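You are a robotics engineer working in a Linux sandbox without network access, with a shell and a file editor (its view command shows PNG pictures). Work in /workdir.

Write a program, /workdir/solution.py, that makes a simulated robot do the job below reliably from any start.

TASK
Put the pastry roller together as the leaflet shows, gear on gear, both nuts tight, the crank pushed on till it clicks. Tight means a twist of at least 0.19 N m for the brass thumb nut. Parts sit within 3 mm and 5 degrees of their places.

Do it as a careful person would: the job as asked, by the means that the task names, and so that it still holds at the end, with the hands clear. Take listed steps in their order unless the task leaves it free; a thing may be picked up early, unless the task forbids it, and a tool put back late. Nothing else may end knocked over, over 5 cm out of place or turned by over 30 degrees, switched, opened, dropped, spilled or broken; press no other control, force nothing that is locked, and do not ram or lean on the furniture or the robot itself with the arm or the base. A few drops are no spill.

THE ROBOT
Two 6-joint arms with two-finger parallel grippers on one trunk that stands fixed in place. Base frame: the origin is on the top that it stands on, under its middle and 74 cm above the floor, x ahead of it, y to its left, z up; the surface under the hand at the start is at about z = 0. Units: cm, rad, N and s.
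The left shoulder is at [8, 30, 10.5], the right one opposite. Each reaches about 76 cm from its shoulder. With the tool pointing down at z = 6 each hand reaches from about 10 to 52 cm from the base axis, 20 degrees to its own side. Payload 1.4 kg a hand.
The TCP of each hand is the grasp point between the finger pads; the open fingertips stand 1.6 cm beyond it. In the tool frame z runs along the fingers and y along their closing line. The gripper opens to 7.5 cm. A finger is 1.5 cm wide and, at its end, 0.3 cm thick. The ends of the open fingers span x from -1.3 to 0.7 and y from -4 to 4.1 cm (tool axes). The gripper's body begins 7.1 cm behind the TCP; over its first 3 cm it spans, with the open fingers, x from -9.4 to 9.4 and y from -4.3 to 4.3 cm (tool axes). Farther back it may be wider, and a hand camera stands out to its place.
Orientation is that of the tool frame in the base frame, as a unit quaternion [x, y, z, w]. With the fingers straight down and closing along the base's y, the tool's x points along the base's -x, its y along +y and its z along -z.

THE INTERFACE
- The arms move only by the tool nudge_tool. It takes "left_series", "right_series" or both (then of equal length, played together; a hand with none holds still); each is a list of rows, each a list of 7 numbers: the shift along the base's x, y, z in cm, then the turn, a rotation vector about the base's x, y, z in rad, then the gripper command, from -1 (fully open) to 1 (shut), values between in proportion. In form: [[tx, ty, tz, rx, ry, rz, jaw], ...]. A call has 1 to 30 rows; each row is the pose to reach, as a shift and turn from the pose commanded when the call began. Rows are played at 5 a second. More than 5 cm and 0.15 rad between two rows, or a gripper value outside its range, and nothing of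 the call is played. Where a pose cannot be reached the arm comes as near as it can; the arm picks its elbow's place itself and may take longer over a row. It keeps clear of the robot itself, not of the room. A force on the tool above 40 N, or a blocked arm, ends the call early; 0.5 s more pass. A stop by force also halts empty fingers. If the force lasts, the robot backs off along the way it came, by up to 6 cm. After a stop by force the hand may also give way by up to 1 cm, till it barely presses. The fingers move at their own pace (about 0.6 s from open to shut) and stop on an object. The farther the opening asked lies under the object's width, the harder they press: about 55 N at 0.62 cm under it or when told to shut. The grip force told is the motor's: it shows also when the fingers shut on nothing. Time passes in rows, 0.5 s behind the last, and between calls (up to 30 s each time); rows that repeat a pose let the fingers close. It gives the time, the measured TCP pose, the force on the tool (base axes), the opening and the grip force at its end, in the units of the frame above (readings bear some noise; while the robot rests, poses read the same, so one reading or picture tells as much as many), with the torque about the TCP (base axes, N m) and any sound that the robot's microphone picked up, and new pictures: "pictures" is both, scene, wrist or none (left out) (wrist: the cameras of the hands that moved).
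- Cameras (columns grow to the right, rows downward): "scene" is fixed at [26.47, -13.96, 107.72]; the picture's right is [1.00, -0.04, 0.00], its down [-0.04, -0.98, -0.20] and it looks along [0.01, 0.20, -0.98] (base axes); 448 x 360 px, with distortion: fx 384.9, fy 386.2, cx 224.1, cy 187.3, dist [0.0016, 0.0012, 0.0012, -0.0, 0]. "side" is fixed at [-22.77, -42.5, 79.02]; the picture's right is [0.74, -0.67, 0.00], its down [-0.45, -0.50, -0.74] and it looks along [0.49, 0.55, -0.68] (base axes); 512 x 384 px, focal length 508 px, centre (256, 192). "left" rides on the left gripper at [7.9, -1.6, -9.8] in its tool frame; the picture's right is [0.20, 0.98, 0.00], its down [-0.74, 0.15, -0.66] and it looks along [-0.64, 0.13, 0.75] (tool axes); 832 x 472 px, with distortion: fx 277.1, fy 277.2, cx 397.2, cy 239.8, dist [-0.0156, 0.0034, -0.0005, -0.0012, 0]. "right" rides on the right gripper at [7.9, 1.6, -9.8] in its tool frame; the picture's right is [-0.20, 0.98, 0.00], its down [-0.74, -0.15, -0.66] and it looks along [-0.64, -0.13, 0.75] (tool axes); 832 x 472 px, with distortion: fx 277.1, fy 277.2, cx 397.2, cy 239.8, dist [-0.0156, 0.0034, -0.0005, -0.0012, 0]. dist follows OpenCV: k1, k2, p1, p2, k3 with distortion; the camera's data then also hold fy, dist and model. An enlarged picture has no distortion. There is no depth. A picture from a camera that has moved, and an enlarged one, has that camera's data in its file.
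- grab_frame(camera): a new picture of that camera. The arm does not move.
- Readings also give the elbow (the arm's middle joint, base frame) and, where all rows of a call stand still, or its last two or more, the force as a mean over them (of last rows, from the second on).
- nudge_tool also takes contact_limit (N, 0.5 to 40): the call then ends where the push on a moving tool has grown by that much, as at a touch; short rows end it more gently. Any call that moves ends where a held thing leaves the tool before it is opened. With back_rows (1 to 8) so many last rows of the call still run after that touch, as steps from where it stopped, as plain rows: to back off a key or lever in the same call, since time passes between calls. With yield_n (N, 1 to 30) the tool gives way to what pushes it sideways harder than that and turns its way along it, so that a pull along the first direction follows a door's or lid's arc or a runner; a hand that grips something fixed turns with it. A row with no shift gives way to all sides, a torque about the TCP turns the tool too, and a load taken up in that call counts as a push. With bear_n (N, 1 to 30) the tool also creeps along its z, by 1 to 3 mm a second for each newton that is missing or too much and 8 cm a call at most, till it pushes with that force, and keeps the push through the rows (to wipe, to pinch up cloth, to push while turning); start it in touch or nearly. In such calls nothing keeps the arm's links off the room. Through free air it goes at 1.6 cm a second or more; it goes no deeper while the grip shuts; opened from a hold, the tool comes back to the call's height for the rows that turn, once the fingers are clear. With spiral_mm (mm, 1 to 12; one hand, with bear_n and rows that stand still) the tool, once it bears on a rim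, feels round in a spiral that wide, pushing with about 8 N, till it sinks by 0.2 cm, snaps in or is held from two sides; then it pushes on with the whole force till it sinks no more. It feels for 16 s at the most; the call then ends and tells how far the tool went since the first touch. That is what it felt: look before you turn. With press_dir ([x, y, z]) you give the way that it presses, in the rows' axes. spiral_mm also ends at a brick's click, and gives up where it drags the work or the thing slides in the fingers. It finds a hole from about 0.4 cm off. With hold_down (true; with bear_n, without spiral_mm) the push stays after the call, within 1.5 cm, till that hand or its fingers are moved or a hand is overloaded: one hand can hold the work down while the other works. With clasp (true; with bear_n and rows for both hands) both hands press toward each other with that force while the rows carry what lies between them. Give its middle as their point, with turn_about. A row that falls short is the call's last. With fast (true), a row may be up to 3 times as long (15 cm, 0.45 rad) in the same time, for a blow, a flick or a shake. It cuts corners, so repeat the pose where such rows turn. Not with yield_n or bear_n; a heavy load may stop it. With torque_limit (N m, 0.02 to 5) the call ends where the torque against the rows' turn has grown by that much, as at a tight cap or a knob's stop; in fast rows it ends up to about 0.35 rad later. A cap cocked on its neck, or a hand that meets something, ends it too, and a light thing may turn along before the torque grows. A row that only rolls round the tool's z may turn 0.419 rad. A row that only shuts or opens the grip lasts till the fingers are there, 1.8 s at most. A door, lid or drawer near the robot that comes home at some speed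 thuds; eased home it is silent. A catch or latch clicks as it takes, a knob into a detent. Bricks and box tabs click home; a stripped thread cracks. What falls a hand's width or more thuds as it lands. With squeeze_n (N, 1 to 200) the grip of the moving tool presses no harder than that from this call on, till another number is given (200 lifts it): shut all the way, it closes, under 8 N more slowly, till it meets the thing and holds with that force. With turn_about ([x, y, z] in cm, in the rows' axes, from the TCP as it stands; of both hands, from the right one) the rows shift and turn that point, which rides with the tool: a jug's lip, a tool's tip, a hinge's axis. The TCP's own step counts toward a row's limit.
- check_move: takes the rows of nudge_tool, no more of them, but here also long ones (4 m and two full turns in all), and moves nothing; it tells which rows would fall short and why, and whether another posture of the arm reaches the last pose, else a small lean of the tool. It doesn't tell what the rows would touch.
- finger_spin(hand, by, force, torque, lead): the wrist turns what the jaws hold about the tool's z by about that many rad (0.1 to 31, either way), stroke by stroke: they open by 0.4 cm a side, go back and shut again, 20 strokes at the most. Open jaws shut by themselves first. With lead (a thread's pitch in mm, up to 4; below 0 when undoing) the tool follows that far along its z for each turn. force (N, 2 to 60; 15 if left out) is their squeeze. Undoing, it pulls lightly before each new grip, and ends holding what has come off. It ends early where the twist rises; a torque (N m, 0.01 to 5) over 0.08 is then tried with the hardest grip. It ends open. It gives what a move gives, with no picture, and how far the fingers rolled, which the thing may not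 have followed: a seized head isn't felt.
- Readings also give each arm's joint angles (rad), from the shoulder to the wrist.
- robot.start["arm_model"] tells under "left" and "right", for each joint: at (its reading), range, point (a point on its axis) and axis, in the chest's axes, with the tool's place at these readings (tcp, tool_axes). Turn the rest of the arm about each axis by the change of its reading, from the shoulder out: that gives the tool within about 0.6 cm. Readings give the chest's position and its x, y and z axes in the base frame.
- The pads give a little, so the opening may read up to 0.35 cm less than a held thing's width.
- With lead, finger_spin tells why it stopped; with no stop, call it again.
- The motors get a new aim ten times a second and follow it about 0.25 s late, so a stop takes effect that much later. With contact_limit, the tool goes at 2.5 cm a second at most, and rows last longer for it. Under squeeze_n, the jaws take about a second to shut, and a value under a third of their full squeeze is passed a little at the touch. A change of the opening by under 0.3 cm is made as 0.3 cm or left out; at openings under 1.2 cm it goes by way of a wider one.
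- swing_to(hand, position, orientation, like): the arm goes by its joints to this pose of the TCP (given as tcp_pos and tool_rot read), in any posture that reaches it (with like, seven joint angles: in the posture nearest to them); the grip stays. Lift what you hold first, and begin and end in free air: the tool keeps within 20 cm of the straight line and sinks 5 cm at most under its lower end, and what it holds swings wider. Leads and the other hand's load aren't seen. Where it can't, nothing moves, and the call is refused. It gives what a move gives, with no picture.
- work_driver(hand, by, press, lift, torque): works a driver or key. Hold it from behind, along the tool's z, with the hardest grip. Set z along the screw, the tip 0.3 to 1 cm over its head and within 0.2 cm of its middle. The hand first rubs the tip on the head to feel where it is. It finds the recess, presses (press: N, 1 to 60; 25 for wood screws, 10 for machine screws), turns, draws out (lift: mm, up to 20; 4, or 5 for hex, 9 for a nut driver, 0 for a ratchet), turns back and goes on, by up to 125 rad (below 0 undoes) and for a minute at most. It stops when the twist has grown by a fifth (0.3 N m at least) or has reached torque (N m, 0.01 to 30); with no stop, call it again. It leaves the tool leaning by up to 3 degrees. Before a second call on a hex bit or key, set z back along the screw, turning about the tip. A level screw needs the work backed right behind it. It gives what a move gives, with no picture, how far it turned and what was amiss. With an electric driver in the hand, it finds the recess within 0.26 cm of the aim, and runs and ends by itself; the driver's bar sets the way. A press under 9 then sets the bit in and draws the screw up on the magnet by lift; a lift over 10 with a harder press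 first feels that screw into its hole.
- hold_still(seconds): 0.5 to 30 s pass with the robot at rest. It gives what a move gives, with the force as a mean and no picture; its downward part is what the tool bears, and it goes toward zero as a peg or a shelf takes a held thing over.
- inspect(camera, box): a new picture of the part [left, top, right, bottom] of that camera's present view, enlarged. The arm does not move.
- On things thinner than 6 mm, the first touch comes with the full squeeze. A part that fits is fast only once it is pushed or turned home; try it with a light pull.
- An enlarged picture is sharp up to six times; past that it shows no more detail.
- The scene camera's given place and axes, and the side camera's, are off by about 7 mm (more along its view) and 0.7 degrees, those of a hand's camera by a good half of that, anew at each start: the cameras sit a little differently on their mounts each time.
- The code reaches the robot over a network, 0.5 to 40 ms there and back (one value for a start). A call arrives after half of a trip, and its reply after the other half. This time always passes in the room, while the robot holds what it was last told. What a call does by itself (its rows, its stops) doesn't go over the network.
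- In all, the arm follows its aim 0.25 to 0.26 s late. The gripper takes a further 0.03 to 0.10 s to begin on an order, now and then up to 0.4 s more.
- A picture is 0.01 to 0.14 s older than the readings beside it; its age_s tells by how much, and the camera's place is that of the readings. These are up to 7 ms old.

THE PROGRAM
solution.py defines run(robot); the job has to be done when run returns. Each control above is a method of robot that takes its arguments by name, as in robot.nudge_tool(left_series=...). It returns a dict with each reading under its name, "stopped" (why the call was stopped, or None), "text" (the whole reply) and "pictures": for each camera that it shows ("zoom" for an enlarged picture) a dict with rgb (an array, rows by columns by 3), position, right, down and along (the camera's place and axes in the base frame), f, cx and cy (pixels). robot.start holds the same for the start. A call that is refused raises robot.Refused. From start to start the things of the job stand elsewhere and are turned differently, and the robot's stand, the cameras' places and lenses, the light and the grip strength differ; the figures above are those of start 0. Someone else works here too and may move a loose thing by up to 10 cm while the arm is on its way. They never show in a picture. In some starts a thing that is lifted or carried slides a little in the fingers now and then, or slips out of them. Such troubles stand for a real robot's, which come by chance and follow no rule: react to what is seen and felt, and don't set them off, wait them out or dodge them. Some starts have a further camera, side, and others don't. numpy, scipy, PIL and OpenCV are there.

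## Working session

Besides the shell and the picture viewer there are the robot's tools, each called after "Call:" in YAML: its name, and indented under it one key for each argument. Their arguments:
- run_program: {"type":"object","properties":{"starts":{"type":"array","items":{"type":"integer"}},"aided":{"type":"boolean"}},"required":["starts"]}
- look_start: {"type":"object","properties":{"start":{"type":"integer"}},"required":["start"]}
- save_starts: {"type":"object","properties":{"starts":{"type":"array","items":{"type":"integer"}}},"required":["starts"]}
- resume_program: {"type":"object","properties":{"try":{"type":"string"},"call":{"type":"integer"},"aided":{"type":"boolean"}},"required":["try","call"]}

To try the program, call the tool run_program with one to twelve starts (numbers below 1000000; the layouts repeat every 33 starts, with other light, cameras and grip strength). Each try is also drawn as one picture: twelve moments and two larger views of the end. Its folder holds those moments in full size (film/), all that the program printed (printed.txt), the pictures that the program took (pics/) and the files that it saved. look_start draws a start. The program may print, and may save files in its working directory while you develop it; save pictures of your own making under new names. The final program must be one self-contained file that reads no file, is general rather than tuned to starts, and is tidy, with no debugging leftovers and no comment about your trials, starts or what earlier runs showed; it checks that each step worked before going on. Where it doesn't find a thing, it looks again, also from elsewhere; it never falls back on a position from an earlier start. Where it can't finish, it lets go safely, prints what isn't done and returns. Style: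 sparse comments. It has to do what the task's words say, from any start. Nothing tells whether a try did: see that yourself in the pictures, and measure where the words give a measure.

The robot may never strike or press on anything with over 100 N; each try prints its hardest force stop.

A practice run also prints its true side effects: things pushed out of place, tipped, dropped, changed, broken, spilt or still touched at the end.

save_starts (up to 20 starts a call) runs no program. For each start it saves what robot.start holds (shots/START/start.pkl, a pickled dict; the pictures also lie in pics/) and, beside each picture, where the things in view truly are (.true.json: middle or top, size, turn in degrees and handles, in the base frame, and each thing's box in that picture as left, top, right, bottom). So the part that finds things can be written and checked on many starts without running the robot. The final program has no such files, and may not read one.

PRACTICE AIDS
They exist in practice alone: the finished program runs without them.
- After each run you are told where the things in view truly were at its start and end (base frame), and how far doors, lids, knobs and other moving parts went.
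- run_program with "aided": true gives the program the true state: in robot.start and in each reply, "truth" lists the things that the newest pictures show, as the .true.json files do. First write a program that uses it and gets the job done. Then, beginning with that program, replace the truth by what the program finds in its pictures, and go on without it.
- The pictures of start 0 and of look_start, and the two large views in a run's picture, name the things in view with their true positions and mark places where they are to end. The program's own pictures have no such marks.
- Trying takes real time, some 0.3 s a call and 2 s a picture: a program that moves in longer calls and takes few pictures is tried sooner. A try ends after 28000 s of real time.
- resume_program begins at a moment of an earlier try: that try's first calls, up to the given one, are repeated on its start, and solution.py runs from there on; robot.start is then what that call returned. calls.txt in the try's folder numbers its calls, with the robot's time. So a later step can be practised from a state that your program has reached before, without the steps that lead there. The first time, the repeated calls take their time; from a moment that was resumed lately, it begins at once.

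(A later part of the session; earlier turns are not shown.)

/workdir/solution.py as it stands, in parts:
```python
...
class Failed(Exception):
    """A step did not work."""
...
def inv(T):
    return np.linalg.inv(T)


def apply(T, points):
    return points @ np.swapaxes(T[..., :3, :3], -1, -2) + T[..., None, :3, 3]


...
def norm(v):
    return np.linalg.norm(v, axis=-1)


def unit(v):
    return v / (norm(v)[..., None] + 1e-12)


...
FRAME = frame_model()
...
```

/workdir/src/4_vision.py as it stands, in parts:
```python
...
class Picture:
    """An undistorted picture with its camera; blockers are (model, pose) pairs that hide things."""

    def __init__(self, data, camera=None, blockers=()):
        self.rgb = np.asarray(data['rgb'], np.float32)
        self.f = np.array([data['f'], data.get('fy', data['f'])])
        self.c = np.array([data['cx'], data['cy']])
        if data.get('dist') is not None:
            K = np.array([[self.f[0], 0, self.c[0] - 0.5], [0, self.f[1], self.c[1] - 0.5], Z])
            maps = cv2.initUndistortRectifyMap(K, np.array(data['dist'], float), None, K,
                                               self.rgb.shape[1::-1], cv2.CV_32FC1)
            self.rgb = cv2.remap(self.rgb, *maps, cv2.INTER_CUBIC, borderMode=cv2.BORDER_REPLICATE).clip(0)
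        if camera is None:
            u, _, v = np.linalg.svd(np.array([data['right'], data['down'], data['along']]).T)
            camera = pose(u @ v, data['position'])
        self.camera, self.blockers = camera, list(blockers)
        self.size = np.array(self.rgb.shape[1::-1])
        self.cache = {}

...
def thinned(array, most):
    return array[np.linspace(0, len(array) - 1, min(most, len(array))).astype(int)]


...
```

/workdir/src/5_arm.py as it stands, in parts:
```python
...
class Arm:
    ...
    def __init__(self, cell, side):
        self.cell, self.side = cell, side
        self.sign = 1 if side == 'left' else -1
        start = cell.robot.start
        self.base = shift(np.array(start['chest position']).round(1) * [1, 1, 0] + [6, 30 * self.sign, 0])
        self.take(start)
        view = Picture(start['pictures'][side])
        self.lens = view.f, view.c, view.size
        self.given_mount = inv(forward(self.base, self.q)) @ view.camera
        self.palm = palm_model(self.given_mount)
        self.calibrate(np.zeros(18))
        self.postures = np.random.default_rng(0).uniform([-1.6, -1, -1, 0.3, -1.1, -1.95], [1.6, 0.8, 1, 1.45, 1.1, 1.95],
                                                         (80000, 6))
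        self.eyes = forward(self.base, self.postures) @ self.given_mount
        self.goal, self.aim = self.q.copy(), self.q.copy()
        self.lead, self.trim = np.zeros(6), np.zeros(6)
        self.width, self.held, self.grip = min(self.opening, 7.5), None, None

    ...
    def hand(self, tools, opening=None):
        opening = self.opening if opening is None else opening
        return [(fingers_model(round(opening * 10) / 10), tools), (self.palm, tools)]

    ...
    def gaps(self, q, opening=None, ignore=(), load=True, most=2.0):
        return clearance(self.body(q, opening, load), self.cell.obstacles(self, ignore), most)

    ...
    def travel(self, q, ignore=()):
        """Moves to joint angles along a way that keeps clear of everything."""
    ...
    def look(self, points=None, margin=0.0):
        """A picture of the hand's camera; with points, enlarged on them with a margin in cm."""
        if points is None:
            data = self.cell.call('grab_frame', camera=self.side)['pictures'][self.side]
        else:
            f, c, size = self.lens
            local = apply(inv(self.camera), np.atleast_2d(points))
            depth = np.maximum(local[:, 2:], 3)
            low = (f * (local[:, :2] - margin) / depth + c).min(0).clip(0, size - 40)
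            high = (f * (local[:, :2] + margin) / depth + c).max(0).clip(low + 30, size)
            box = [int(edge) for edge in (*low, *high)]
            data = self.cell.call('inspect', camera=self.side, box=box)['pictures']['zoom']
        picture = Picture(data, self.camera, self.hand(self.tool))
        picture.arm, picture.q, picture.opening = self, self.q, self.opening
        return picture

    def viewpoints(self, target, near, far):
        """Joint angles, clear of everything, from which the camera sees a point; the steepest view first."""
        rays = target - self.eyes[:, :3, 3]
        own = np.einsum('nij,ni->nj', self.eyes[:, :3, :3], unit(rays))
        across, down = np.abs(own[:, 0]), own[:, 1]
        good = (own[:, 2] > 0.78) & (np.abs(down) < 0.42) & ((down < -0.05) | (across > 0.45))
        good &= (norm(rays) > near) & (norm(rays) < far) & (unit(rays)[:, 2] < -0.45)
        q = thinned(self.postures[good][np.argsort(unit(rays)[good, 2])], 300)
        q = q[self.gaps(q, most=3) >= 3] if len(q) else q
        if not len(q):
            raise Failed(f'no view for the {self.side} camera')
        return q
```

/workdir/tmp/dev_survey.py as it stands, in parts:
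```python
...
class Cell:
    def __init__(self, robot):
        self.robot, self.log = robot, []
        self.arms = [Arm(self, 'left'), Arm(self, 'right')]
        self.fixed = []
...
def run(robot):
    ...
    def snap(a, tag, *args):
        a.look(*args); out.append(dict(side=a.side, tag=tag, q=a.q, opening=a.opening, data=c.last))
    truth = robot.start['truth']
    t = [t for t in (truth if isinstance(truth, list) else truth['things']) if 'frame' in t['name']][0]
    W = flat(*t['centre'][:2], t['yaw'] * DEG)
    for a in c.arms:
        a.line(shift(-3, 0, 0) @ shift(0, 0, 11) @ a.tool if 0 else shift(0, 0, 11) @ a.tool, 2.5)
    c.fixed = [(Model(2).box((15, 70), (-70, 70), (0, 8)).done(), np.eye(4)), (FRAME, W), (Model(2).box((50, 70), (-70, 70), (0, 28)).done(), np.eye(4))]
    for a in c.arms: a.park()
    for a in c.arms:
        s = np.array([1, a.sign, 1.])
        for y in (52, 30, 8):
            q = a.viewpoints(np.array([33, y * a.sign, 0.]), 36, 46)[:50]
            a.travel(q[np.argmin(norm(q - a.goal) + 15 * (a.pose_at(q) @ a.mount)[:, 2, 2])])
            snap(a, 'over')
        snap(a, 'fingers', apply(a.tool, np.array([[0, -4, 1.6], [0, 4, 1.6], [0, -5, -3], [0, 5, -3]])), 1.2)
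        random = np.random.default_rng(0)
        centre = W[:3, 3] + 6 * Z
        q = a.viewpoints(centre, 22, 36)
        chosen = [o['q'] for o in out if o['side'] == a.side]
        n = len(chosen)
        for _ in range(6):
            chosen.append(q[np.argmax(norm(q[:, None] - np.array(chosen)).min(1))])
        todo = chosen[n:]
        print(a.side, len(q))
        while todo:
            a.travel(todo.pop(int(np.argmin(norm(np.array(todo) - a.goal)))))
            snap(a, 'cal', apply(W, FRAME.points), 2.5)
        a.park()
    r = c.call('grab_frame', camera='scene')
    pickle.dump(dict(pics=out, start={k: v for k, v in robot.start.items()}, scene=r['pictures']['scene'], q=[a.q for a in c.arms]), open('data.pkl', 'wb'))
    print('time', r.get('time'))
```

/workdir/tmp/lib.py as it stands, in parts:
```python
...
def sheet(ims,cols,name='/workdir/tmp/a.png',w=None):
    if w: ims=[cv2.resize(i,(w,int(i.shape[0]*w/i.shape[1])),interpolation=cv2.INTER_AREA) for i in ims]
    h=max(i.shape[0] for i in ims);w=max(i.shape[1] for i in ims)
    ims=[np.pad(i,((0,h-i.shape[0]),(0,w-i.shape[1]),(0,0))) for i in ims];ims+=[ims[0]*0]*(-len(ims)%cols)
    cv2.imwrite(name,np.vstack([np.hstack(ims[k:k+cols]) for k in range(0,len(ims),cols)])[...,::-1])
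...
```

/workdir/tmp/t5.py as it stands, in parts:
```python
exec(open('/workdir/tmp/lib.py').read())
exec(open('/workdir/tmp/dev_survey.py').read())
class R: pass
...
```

View /workdir/tmp/a.png

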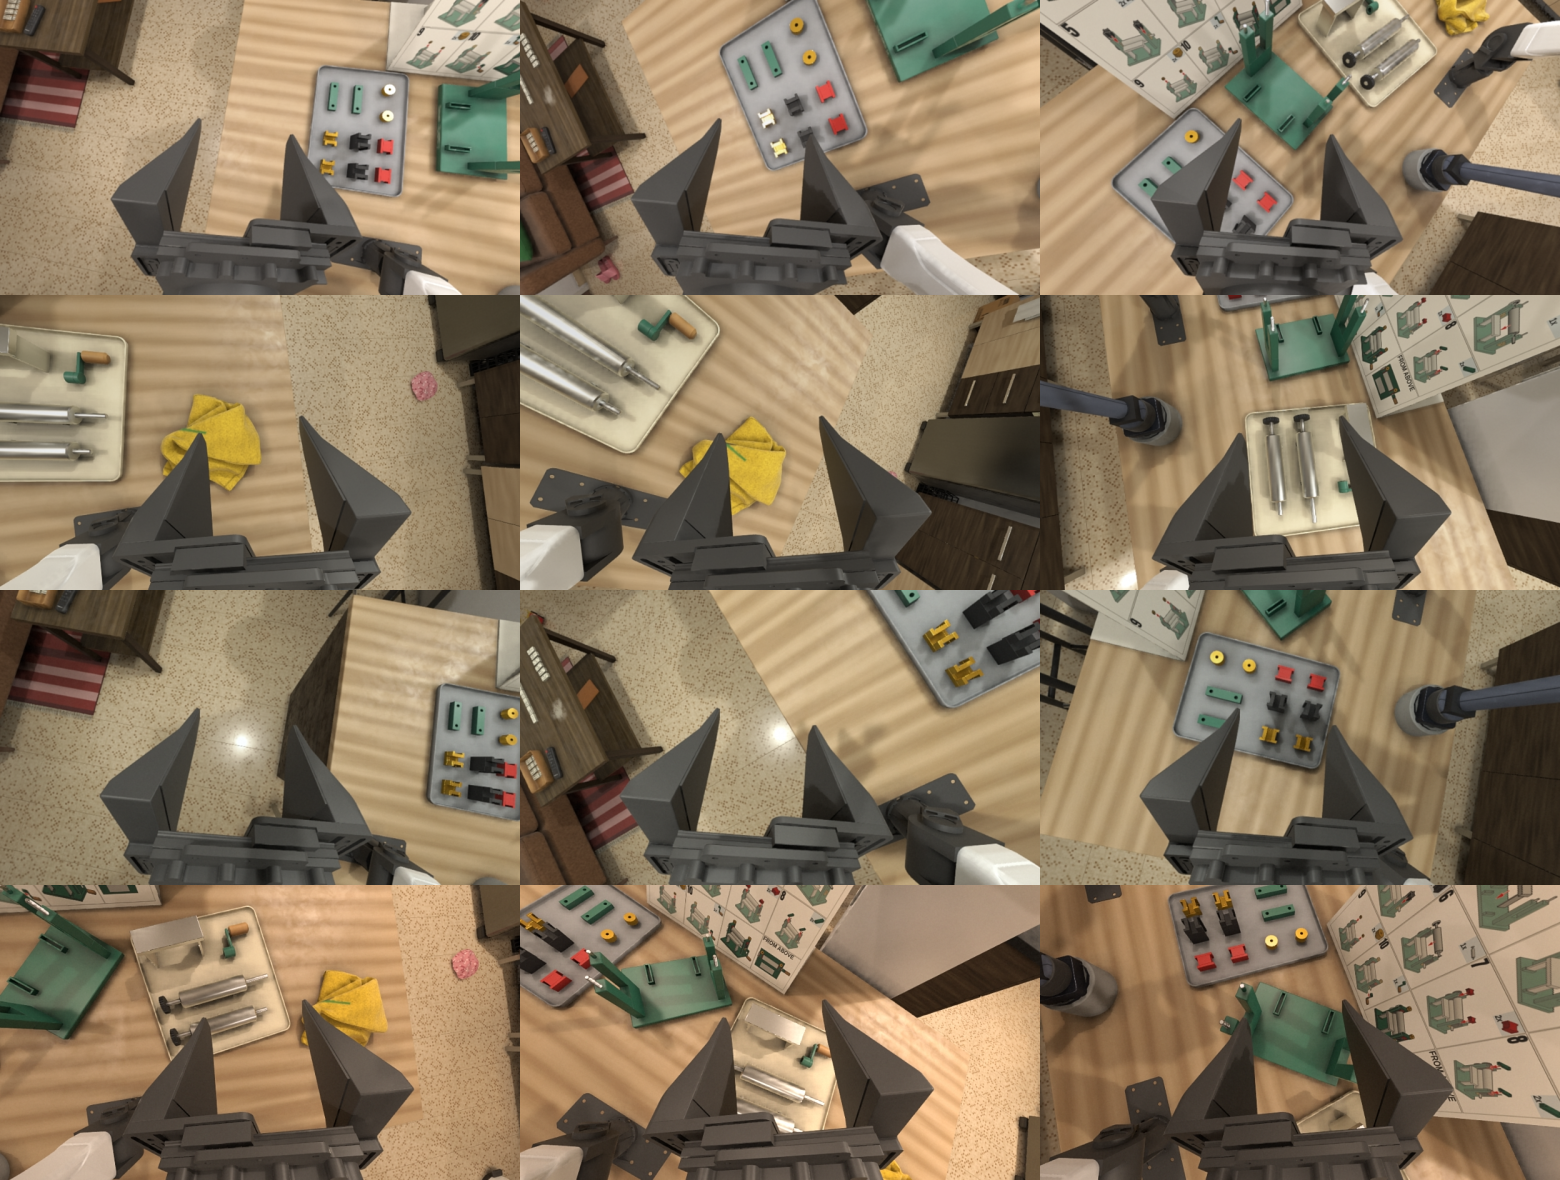

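```bash
cd /workdir && python - <<'E'
s=open('src/5_arm.py').read()
s=s[:s.index("    def viewpoints(")]+'''    def viewpoints(self, points, near, far):
        """Clear postures with the camera near to far from the points' middle, and how well each sees each point."""
        rays = points.mean(0) - self.eyes[:, :3, 3]
        aimed = np.sum(self.eyes[:, :3, 2] * unit(rays), 1) > 0.8
        picks = np.flatnonzero(aimed & (norm(rays) > near) & (norm(rays) < far) & (unit(rays)[:, 2] < -0.45))
        q, cameras = self.postures[picks], self.eyes[picks]
        local = apply(inv(cameras), points)
        u, v = np.moveaxis(local[..., :2] / np.maximum(local[..., 2:], 0.1), -1, 0)
        beside_fingers = np.abs(u) > 0.25 + 0.7 * v + self.width / 12 * (v > -0.25)
        free = (np.abs(u) < 1.2) & (v > -0.7) & (v < 0.4) & (beside_fingers | (v < -0.25))
        sight = free * (cameras[:, None, 2, 3] - points[:, 2]) * near / norm(local) ** 2
        best = np.argsort(-sight.mean(1))[:400]
        best = best[self.gaps(q[best], most=2.5) >= 2.5] if len(best) else best
        if not len(best):
            raise Failed(f'no view for the {self.side} camera')
        return q[best], sight[best].clip(0, 1)
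'''
s=s.replace('''        picture = Picture(data, self.camera, self.hand(self.tool))
''','''        picture = Picture(data, self.camera, self.hand(self.tool), self.white)
''')
s=s.replace('''        self.palm = palm_model''','''        self.white = np.median(view.rgb[-70:, 330:470].reshape(-1, 3), 0)
        self.palm = palm_model''')
open('src/5_arm.py','w').write(s)
s=open('src/4_vision.py').read()
s=s.replace('''    def __init__(self, data, camera=None, blockers=()):
        self.rgb = np.asarray(data['rgb'], np.float32)
''','''    def __init__(self, data, camera=None, blockers=(), white=(1, 1, 1)):
        self.rgb = (data['rgb'] * (np.mean(white) / np.array(white))).astype(np.float32)
''')
open('src/4_vision.py','w').write(s)
s=open('/workdir/tmp/dev_survey.py').read()
a=s.index("        s = np.array([1, a.sign, 1.])");b=s.index("        todo = chosen[n:]")
s=s[:a]+'''        snap(a, 'fingers', apply(a.tool, np.array([[0, -4, 1.6], [0, 4, 1.6], [0, -5, -3], [0, 5, -3]])), 1.2)
        a.width = 0.0
        for y in (48, 26, 6):
            points = np.array([(x, (y + dy) * a.sign, 1.) for x in range(18, 50, 5) for dy in range(-18, 19, 6)])
            q, sight = a.viewpoints(points, 34, 48)
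            a.travel(q[np.argmax(sight.mean(1) - 0.02 * norm(q - a.goal))])
            snap(a, 'over')
        q, sight = a.viewpoints(apply(W, thinned(FRAME.points, 30)), 22, 36)
        q = q[:max(30, np.sum((sight > 0).mean(1) > 0.8))]
        chosen = [o['q'] for o in out if o['side'] == a.side]
        n = len(chosen)
        for _ in range(6):
            chosen.append(q[np.argmax(norm(q[:, None] - np.array(chosen)).min(1))])
'''+s[b:]
open('/workdir/tmp/dev_survey.py','w').write(s)
E
cat src/[1-5]_*.py tmp/dev_survey.py > solution.py
```

```text
(no output)
```

Call:
run_program:
  starts: [1,5,6,12,21,29]
  aided: true

```text
start 1: the program ran to its end; ended at 99 s after 49 calls; force stops 0; side effects: none; picture: runs/011_start1/film.png
truly, at the start (base frame, cm): dough roller frame middle [36.3, 10.4, 7.8], turned -46.0 degrees; brass bearing middle [23.3, 44.5, 1.3], turned -91.0 degrees; brass bearing middle [30.1, 44.3, 1.3], turned -91.0 degrees; spacer block middle [23.2, 38.1, 2.3], turned -91.0 degrees; spacer block middle [30.0, 37.9, 2.3], turned -91.0 degrees; pressure block middle [23.0, 31.7, 1.1], turned -91.0 degrees; pressure block middle [29.8, 31.5, 1.1], turned -91.0 degrees; long-axle roller middle [31.6, -21.5, 2.3], turned 179.0 degrees; short-axle roller middle [24.6, -20.4, 2.3], turned -179.0 degrees; feed table middle [42.0, -18.2, 4.2], turned -48.0 degrees; cheek cap middle [40.8, 44.2, 1.0], turned -91.0 degrees; cheek cap middle [40.7, 38.5, 1.0], turned -91.0 degrees; crank middle [41.4, -28.9, 1.5], turned 1.0 degrees; brass thumb nut middle [37.0, 31.7, 1.2], turned -91.0 degrees; brass thumb nut middle [43.5, 31.6, 1.2], turned -91.0 degrees; grey tray middle [33.7, 37.8, 0.6], turned -91.0 degrees
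truly, at the end (base frame, cm): dough roller frame middle [36.3, 10.4, 7.8], turned -46.0 degrees; brass bearing middle [23.3, 44.5, 1.3], turned -91.0 degrees; brass bearing middle [30.1, 44.3, 1.3], turned -91.0 degrees; spacer block middle [23.2, 38.1, 2.3], turned -91.0 degrees; spacer block middle [30.0, 37.9, 2.3], turned -91.0 degrees; pressure block middle [23.0, 31.7, 1.1], turned -91.0 degrees; pressure block middle [29.8, 31.5, 1.1], turned -91.0 degrees; long-axle roller middle [31.6, -21.5, 2.3], turned 179.0 degrees; short-axle roller middle [24.6, -20.4, 2.3], turned -179.0 degrees; feed table middle [42.0, -18.2, 4.2], turned -48.0 degrees; cheek cap middle [40.8, 44.2, 1.0], turned -91.0 degrees; cheek cap middle [40.7, 38.5, 1.0], turned -91.0 degrees; crank middle [41.4, -28.9, 1.5], turned 1.0 degrees; brass thumb nut middle [37.0, 31.7, 1.2], turned -91.0 degrees; brass thumb nut middle [43.5, 31.6, 1.2], turned -91.0 degrees; yellow t-shirt middle [21.2, -50.0, 2.2], its own corners (two of the hem, then the upper outer ends) [[16.1, -52.3, 0.3], [21.6, -49.4, 0.2], [24.4, -56.2, 0.1], [16.8, -38.5, 0.2]], the middle of its top edge [25.7, -46.5, 0.2], 22% lying open
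left 163
right 93
time None

start 5: the program ran to its end; ended at 95 s after 48 calls; force stops 0; side effects: none; picture: runs/011_start5/film.png
truly, at the start (base frame, cm): dough roller frame middle [27.8, -20.5, 7.8], turned -38.0 degrees; brass bearing middle [23.8, 14.4, 1.3], turned -92.0 degrees; brass bearing middle [30.6, 14.1, 1.3], turned -92.0 degrees; spacer block middle [23.5, 8.0, 2.3], turned -92.0 degrees; spacer block middle [30.3, 7.7, 2.3], turned -92.0 degrees; pressure block middle [23.2, 1.6, 1.1], turned -92.0 degrees; pressure block middle [30.0, 1.4, 1.1], turned -92.0 degrees; long-axle roller middle [31.4, -52.0, 2.3], turned -176.0 degrees; short-axle roller middle [24.3, -51.3, 2.3], turned -177.0 degrees; feed table middle [41.5, -45.9, 4.2], turned -86.0 degrees; cheek cap middle [41.3, 13.9, 1.0], turned -92.0 degrees; cheek cap middle [41.0, 8.1, 1.0], turned -92.0 degrees; crank middle [41.6, -58.9, 1.5], turned 4.0 degrees; brass thumb nut middle [37.2, 1.4, 1.2], turned -92.0 degrees; brass thumb nut middle [43.7, 1.2, 1.2], turned -92.0 degrees; roller leaflet middle [60.2, -19.4, 13.3], turned -90.0 degrees
truly, at the end (base frame, cm): dough roller frame middle [27.8, -20.5, 7.8], turned -38.0 degrees; brass bearing middle [23.8, 14.4, 1.3], turned -92.0 degrees; brass bearing middle [30.6, 14.1, 1.3], turned -92.0 degrees; spacer block middle [23.5, 8.0, 2.3], turned -92.0 degrees; spacer block middle [30.3, 7.7, 2.3], turned -92.0 degrees; pressure block middle [23.2, 1.6, 1.1], turned -92.0 degrees; pressure block middle [30.0, 1.4, 1.1], turned -92.0 degrees; long-axle roller middle [31.4, -52.0, 2.3], turned -176.0 degrees; short-axle roller middle [24.3, -51.3, 2.3], turned -177.0 degrees; feed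 table middle [41.5, -45.9, 4.2], turned -86.0 degrees; cheek cap middle [41.3, 13.9, 1.0], turned -92.0 degrees; cheek cap middle [41.0, 8.1, 1.0], turned -92.0 degrees; crank middle [41.6, -58.9, 1.5], turned 4.0 degrees; brass thumb nut middle [37.2, 1.4, 1.2], turned -92.0 degrees; brass thumb nut middle [43.7, 1.2, 1.2], turned -92.0 degrees; cream tray middle [33.4, -51.9, 0.6], turned -86.0 degrees
left 96
right 161
time None

start 6: the program ran to its end; ended at 100 s after 49 calls; force stops 0; side effects: none; picture: runs/011_start6/film.png
truly, at the start (base frame, cm): dough roller frame middle [35.9, 18.8, 7.8], turned 19.0 degrees; brass bearing middle [24.0, 53.4, 1.3], turned -90.0 degrees; brass bearing middle [30.8, 53.4, 1.3], turned -90.0 degrees; spacer block middle [24.0, 47.0, 2.3], turned -90.0 degrees; spacer block middle [30.8, 47.0, 2.3], turned -90.0 degrees; pressure block middle [24.0, 40.6, 1.1], turned -90.0 degrees; pressure block middle [30.8, 40.6, 1.1], turned -90.0 degrees; long-axle roller middle [30.9, -11.9, 2.3], turned -176.0 degrees; short-axle roller middle [23.8, -11.2, 2.3], turned -175.0 degrees; feed table middle [42.4, -3.3, 4.2], turned -104.0 degrees; cheek cap middle [41.5, 53.6, 1.0], turned -90.0 degrees; cheek cap middle [41.5, 47.8, 1.0], turned -90.0 degrees; crank middle [41.1, -18.6, 1.5], turned 4.0 degrees; brass thumb nut middle [38.0, 41.0, 1.2], turned -90.0 degrees; brass thumb nut middle [44.5, 41.0, 1.2], turned -90.0 degrees; cream tray middle [32.9, -11.7, 0.6], turned -86.0 degrees
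truly, at the end (base frame, cm): dough roller frame middle [35.9, 18.8, 7.8], turned 19.0 degrees; brass bearing middle [24.0, 53.4, 1.3], turned -90.0 degrees; brass bearing middle [30.8, 53.4, 1.3], turned -90.0 degrees; spacer block middle [24.0, 47.0, 2.3], turned -90.0 degrees; spacer block middle [30.8, 47.0, 2.3], turned -90.0 degrees; pressure block middle [24.0, 40.6, 1.1], turned -90.0 degrees; pressure block middle [30.8, 40.6, 1.1], turned -90.0 degrees; long-axle roller middle [30.9, -11.9, 2.3], turned -176.0 degrees; short-axle roller middle [23.8, -11.2, 2.3], turned -175.0 degrees; feed table middle [42.4, -3.3, 4.2], turned -104.0 degrees; cheek cap middle [41.5, 53.6, 1.0], turned -90.0 degrees; cheek cap middle [41.5, 47.8, 1.0], turned -90.0 degrees; crank middle [41.1, -18.6, 1.5], turned 4.0 degrees; brass thumb nut middle [38.0, 41.0, 1.2], turned -90.0 degrees; brass thumb nut middle [44.5, 41.0, 1.2], turned -90.0 degrees; yellow t-shirt middle [21.2, -40.0, 2.2], its own corners (two of the hem, then the upper outer ends) [[16.1, -42.3, 0.3], [21.6, -39.4, 0.2], [24.4, -46.2, 0.1], [16.8, -28.5, 0.2]], the middle of its top edge [25.7, -36.5, 0.2], 22% lying open
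left 150
right 102
time None

start 12: the program ran to its end; ended at 98 s after 49 calls; force stops 0; side effects: none; picture: runs/011_start12/film.png
truly, at the start (base frame, cm): dough roller frame middle [29.8, -17.5, 7.8], turned 161.0 degrees; brass bearing middle [22.8, 11.8, 1.3], turned -86.0 degrees; brass bearing middle [29.6, 12.3, 1.3], turned -86.0 degrees; spacer block middle [23.3, 5.5, 2.3], turned -86.0 degrees; spacer block middle [30.0, 5.9, 2.3], turned -86.0 degrees; pressure block middle [23.7, -0.9, 1.1], turned -86.0 degrees; pressure block middle [30.5, -0.5, 1.1], turned -86.0 degrees; long-axle roller middle [30.6, -48.1, 2.3], turned 178.0 degrees; short-axle roller middle [23.6, -46.9, 2.3], turned -179.0 degrees; feed table middle [39.8, -44.7, 4.2], turned -3.0 degrees; cheek cap middle [40.3, 13.2, 1.0], turned -86.0 degrees; cheek cap middle [40.7, 7.4, 1.0], turned -86.0 degrees; crank middle [40.4, -55.5, 1.5], turned 0.0 degrees; brass thumb nut middle [37.6, 0.4, 1.2], turned -86.0 degrees; brass thumb nut middle [44.1, 0.8, 1.2], turned -86.0 degrees; yellow t-shirt middle [21.2, -80.0, 2.2], its own corners (two of the hem, then the upper outer ends) [[16.1, -82.3, 0.3], [21.6, -79.4, 0.2], [24.4, -86.2, 0.1], [16.8, -68.5, 0.2]], the middle of its top edge [25.7, -76.5, 0.2], 22% lying open
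truly, at the end (base frame, cm): dough roller frame middle [29.8, -17.5, 7.8], turned 161.0 degrees; brass bearing middle [22.8, 11.8, 1.3], turned -86.0 degrees; brass bearing middle [29.6, 12.3, 1.3], turned -86.0 degrees; spacer block middle [23.3, 5.5, 2.3], turned -86.0 degrees; spacer block middle [30.0, 5.9, 2.3], turned -86.0 degrees; pressure block middle [23.7, -0.9, 1.1], turned -86.0 degrees; pressure block middle [30.5, -0.5, 1.1], turned -86.0 degrees; long-axle roller middle [30.6, -48.1, 2.3], turned 178.0 degrees; short-axle roller middle [23.6, -46.9, 2.3], turned -179.0 degrees; feed table middle [39.8, -44.7, 4.2], turned -3.0 degrees; cheek cap middle [40.3, 13.2, 1.0], turned -86.0 degrees; cheek cap middle [40.7, 7.4, 1.0], turned -86.0 degrees; crank middle [40.4, -55.5, 1.5], turned 0.0 degrees; brass thumb nut middle [37.6, 0.4, 1.2], turned -86.0 degrees; brass thumb nut middle [44.1, 0.8, 1.2], turned -86.0 degrees; cream tray middle [32.6, -48.1, 0.6], turned -90.0 degrees
left 75
right 162
time None

start 21: the program ran to its end; ended at 101 s after 50 calls; force stops 0; side effects: none; picture: runs/011_start21/film.png
truly, at the start (base frame, cm): dough roller frame middle [33.3, 9.5, 7.8], turned 157.0 degrees; brass bearing middle [23.7, 43.3, 1.3], turned -95.0 degrees; brass bearing middle [30.5, 42.8, 1.3], turned -95.0 degrees; spacer block middle [23.2, 36.9, 2.3], turned -95.0 degrees; spacer block middle [29.9, 36.4, 2.3], turned -95.0 degrees; pressure block middle [22.6, 30.6, 1.1], turned -95.0 degrees; pressure block middle [29.4, 30.0, 1.1], turned -95.0 degrees; long-axle roller middle [29.1, -18.1, 2.3], turned -179.0 degrees; short-axle roller middle [22.1, -17.0, 2.3], turned -180.0 degrees; feed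 table middle [39.5, -12.4, 4.2], turned -89.0 degrees; cheek cap middle [41.1, 42.1, 1.0], turned -95.0 degrees; cheek cap middle [40.7, 36.3, 1.0], turned -95.0 degrees; crank middle [38.9, -25.4, 1.5], turned 1.0 degrees; brass thumb nut middle [36.6, 29.8, 1.2], turned -95.0 degrees; brass thumb nut middle [43.1, 29.3, 1.2], turned -95.0 degrees; grey tray middle [33.6, 36.1, 0.6], turned -95.0 degrees
truly, at the end (base frame, cm): dough roller frame middle [33.3, 9.5, 7.8], turned 157.0 degrees; brass bearing middle [23.7, 43.3, 1.3], turned -95.0 degrees; brass bearing middle [30.5, 42.8, 1.3], turned -95.0 degrees; spacer block middle [23.2, 36.9, 2.3], turned -95.0 degrees; spacer block middle [29.9, 36.4, 2.3], turned -95.0 degrees; pressure block middle [22.6, 30.6, 1.1], turned -95.0 degrees; pressure block middle [29.4, 30.0, 1.1], turned -95.0 degrees; long-axle roller middle [29.1, -18.1, 2.3], turned -179.0 degrees; short-axle roller middle [22.1, -17.0, 2.3], turned -180.0 degrees; feed table middle [39.5, -12.4, 4.2], turned -89.0 degrees; cheek cap middle [41.1, 42.1, 1.0], turned -95.0 degrees; cheek cap middle [40.7, 36.3, 1.0], turned -95.0 degrees; crank middle [38.9, -25.4, 1.5], turned 1.0 degrees; brass thumb nut middle [36.6, 29.8, 1.2], turned -95.0 degrees; brass thumb nut middle [43.1, 29.3, 1.2], turned -95.0 degrees; yellow t-shirt middle [21.2, -50.0, 2.2], its own corners (two of the hem, then the upper outer ends) [[16.1, -52.3, 0.3], [21.6, -49.4, 0.2], [24.4, -56.2, 0.1], [16.8, -38.5, 0.2]], the middle of its top edge [25.7, -46.5, 0.2], 22% lying open
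left 134
right 125
time None

start 29: the program ran to its end; ended at 92 s after 48 calls; force stops 0; side effects: none; picture: runs/011_start29/film.png
truly, at the start (base frame, cm): dough roller frame middle [29.0, -18.7, 7.8], turned -40.0 degrees; brass bearing middle [24.0, 13.4, 1.3], turned -90.0 degrees; brass bearing middle [30.8, 13.4, 1.3], turned -90.0 degrees; spacer block middle [24.0, 7.0, 2.3], turned -90.0 degrees; spacer block middle [30.8, 7.0, 2.3], turned -90.0 degrees; pressure block middle [24.0, 0.6, 1.1], turned -90.0 degrees; pressure block middle [30.8, 0.6, 1.1], turned -90.0 degrees; long-axle roller middle [29.8, -49.4, 2.3], turned 168.0 degrees; short-axle roller middle [23.2, -46.8, 2.3], turned 169.0 degrees; feed table middle [40.9, -43.4, 4.2], turned 12.0 degrees; cheek cap middle [41.5, 13.6, 1.0], turned -90.0 degrees; cheek cap middle [41.5, 7.8, 1.0], turned -90.0 degrees; crank middle [37.7, -58.7, 1.5], turned -12.0 degrees; brass thumb nut middle [38.0, 1.0, 1.2], turned -90.0 degrees; brass thumb nut middle [44.5, 1.0, 1.2], turned -90.0 degrees; roller leaflet middle [60.0, -20.0, 13.3], turned -90.0 degrees
truly, at the end (base frame, cm): dough roller frame middle [29.0, -18.7, 7.8], turned -40.0 degrees; brass bearing middle [24.0, 13.4, 1.3], turned -90.0 degrees; brass bearing middle [30.8, 13.4, 1.3], turned -90.0 degrees; spacer block middle [24.0, 7.0, 2.3], turned -90.0 degrees; spacer block middle [30.8, 7.0, 2.3], turned -90.0 degrees; pressure block middle [24.0, 0.6, 1.1], turned -90.0 degrees; pressure block middle [30.8, 0.6, 1.1], turned -90.0 degrees; long-axle roller middle [29.8, -49.4, 2.3], turned 168.0 degrees; short-axle roller middle [23.2, -46.8, 2.3], turned 169.0 degrees; feed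 table middle [40.9, -43.4, 4.2], turned 12.0 degrees; cheek cap middle [41.5, 13.6, 1.0], turned -90.0 degrees; cheek cap middle [41.5, 7.8, 1.0], turned -90.0 degrees; crank middle [37.7, -58.7, 1.5], turned -12.0 degrees; brass thumb nut middle [38.0, 1.0, 1.2], turned -90.0 degrees; brass thumb nut middle [44.5, 1.0, 1.2], turned -90.0 degrees; cream tray middle [31.7, -49.8, 0.6], turned -102.0 degrees
left 105
right 159
time None
```

```bash
cd /workdir && python - <<'E'
exec(open('/workdir/tmp/lib.py').read())
ims=[]
for s in(1,5):
    d=pickle.load(open(f'runs/011_start{s}/data.pkl','rb'))
    ims+=[np.array(p['data']['rgb']) for p in d['pics'] if p['tag']=='over']
sheet(ims,3,w=440)
E
```

```text
(no output)
```

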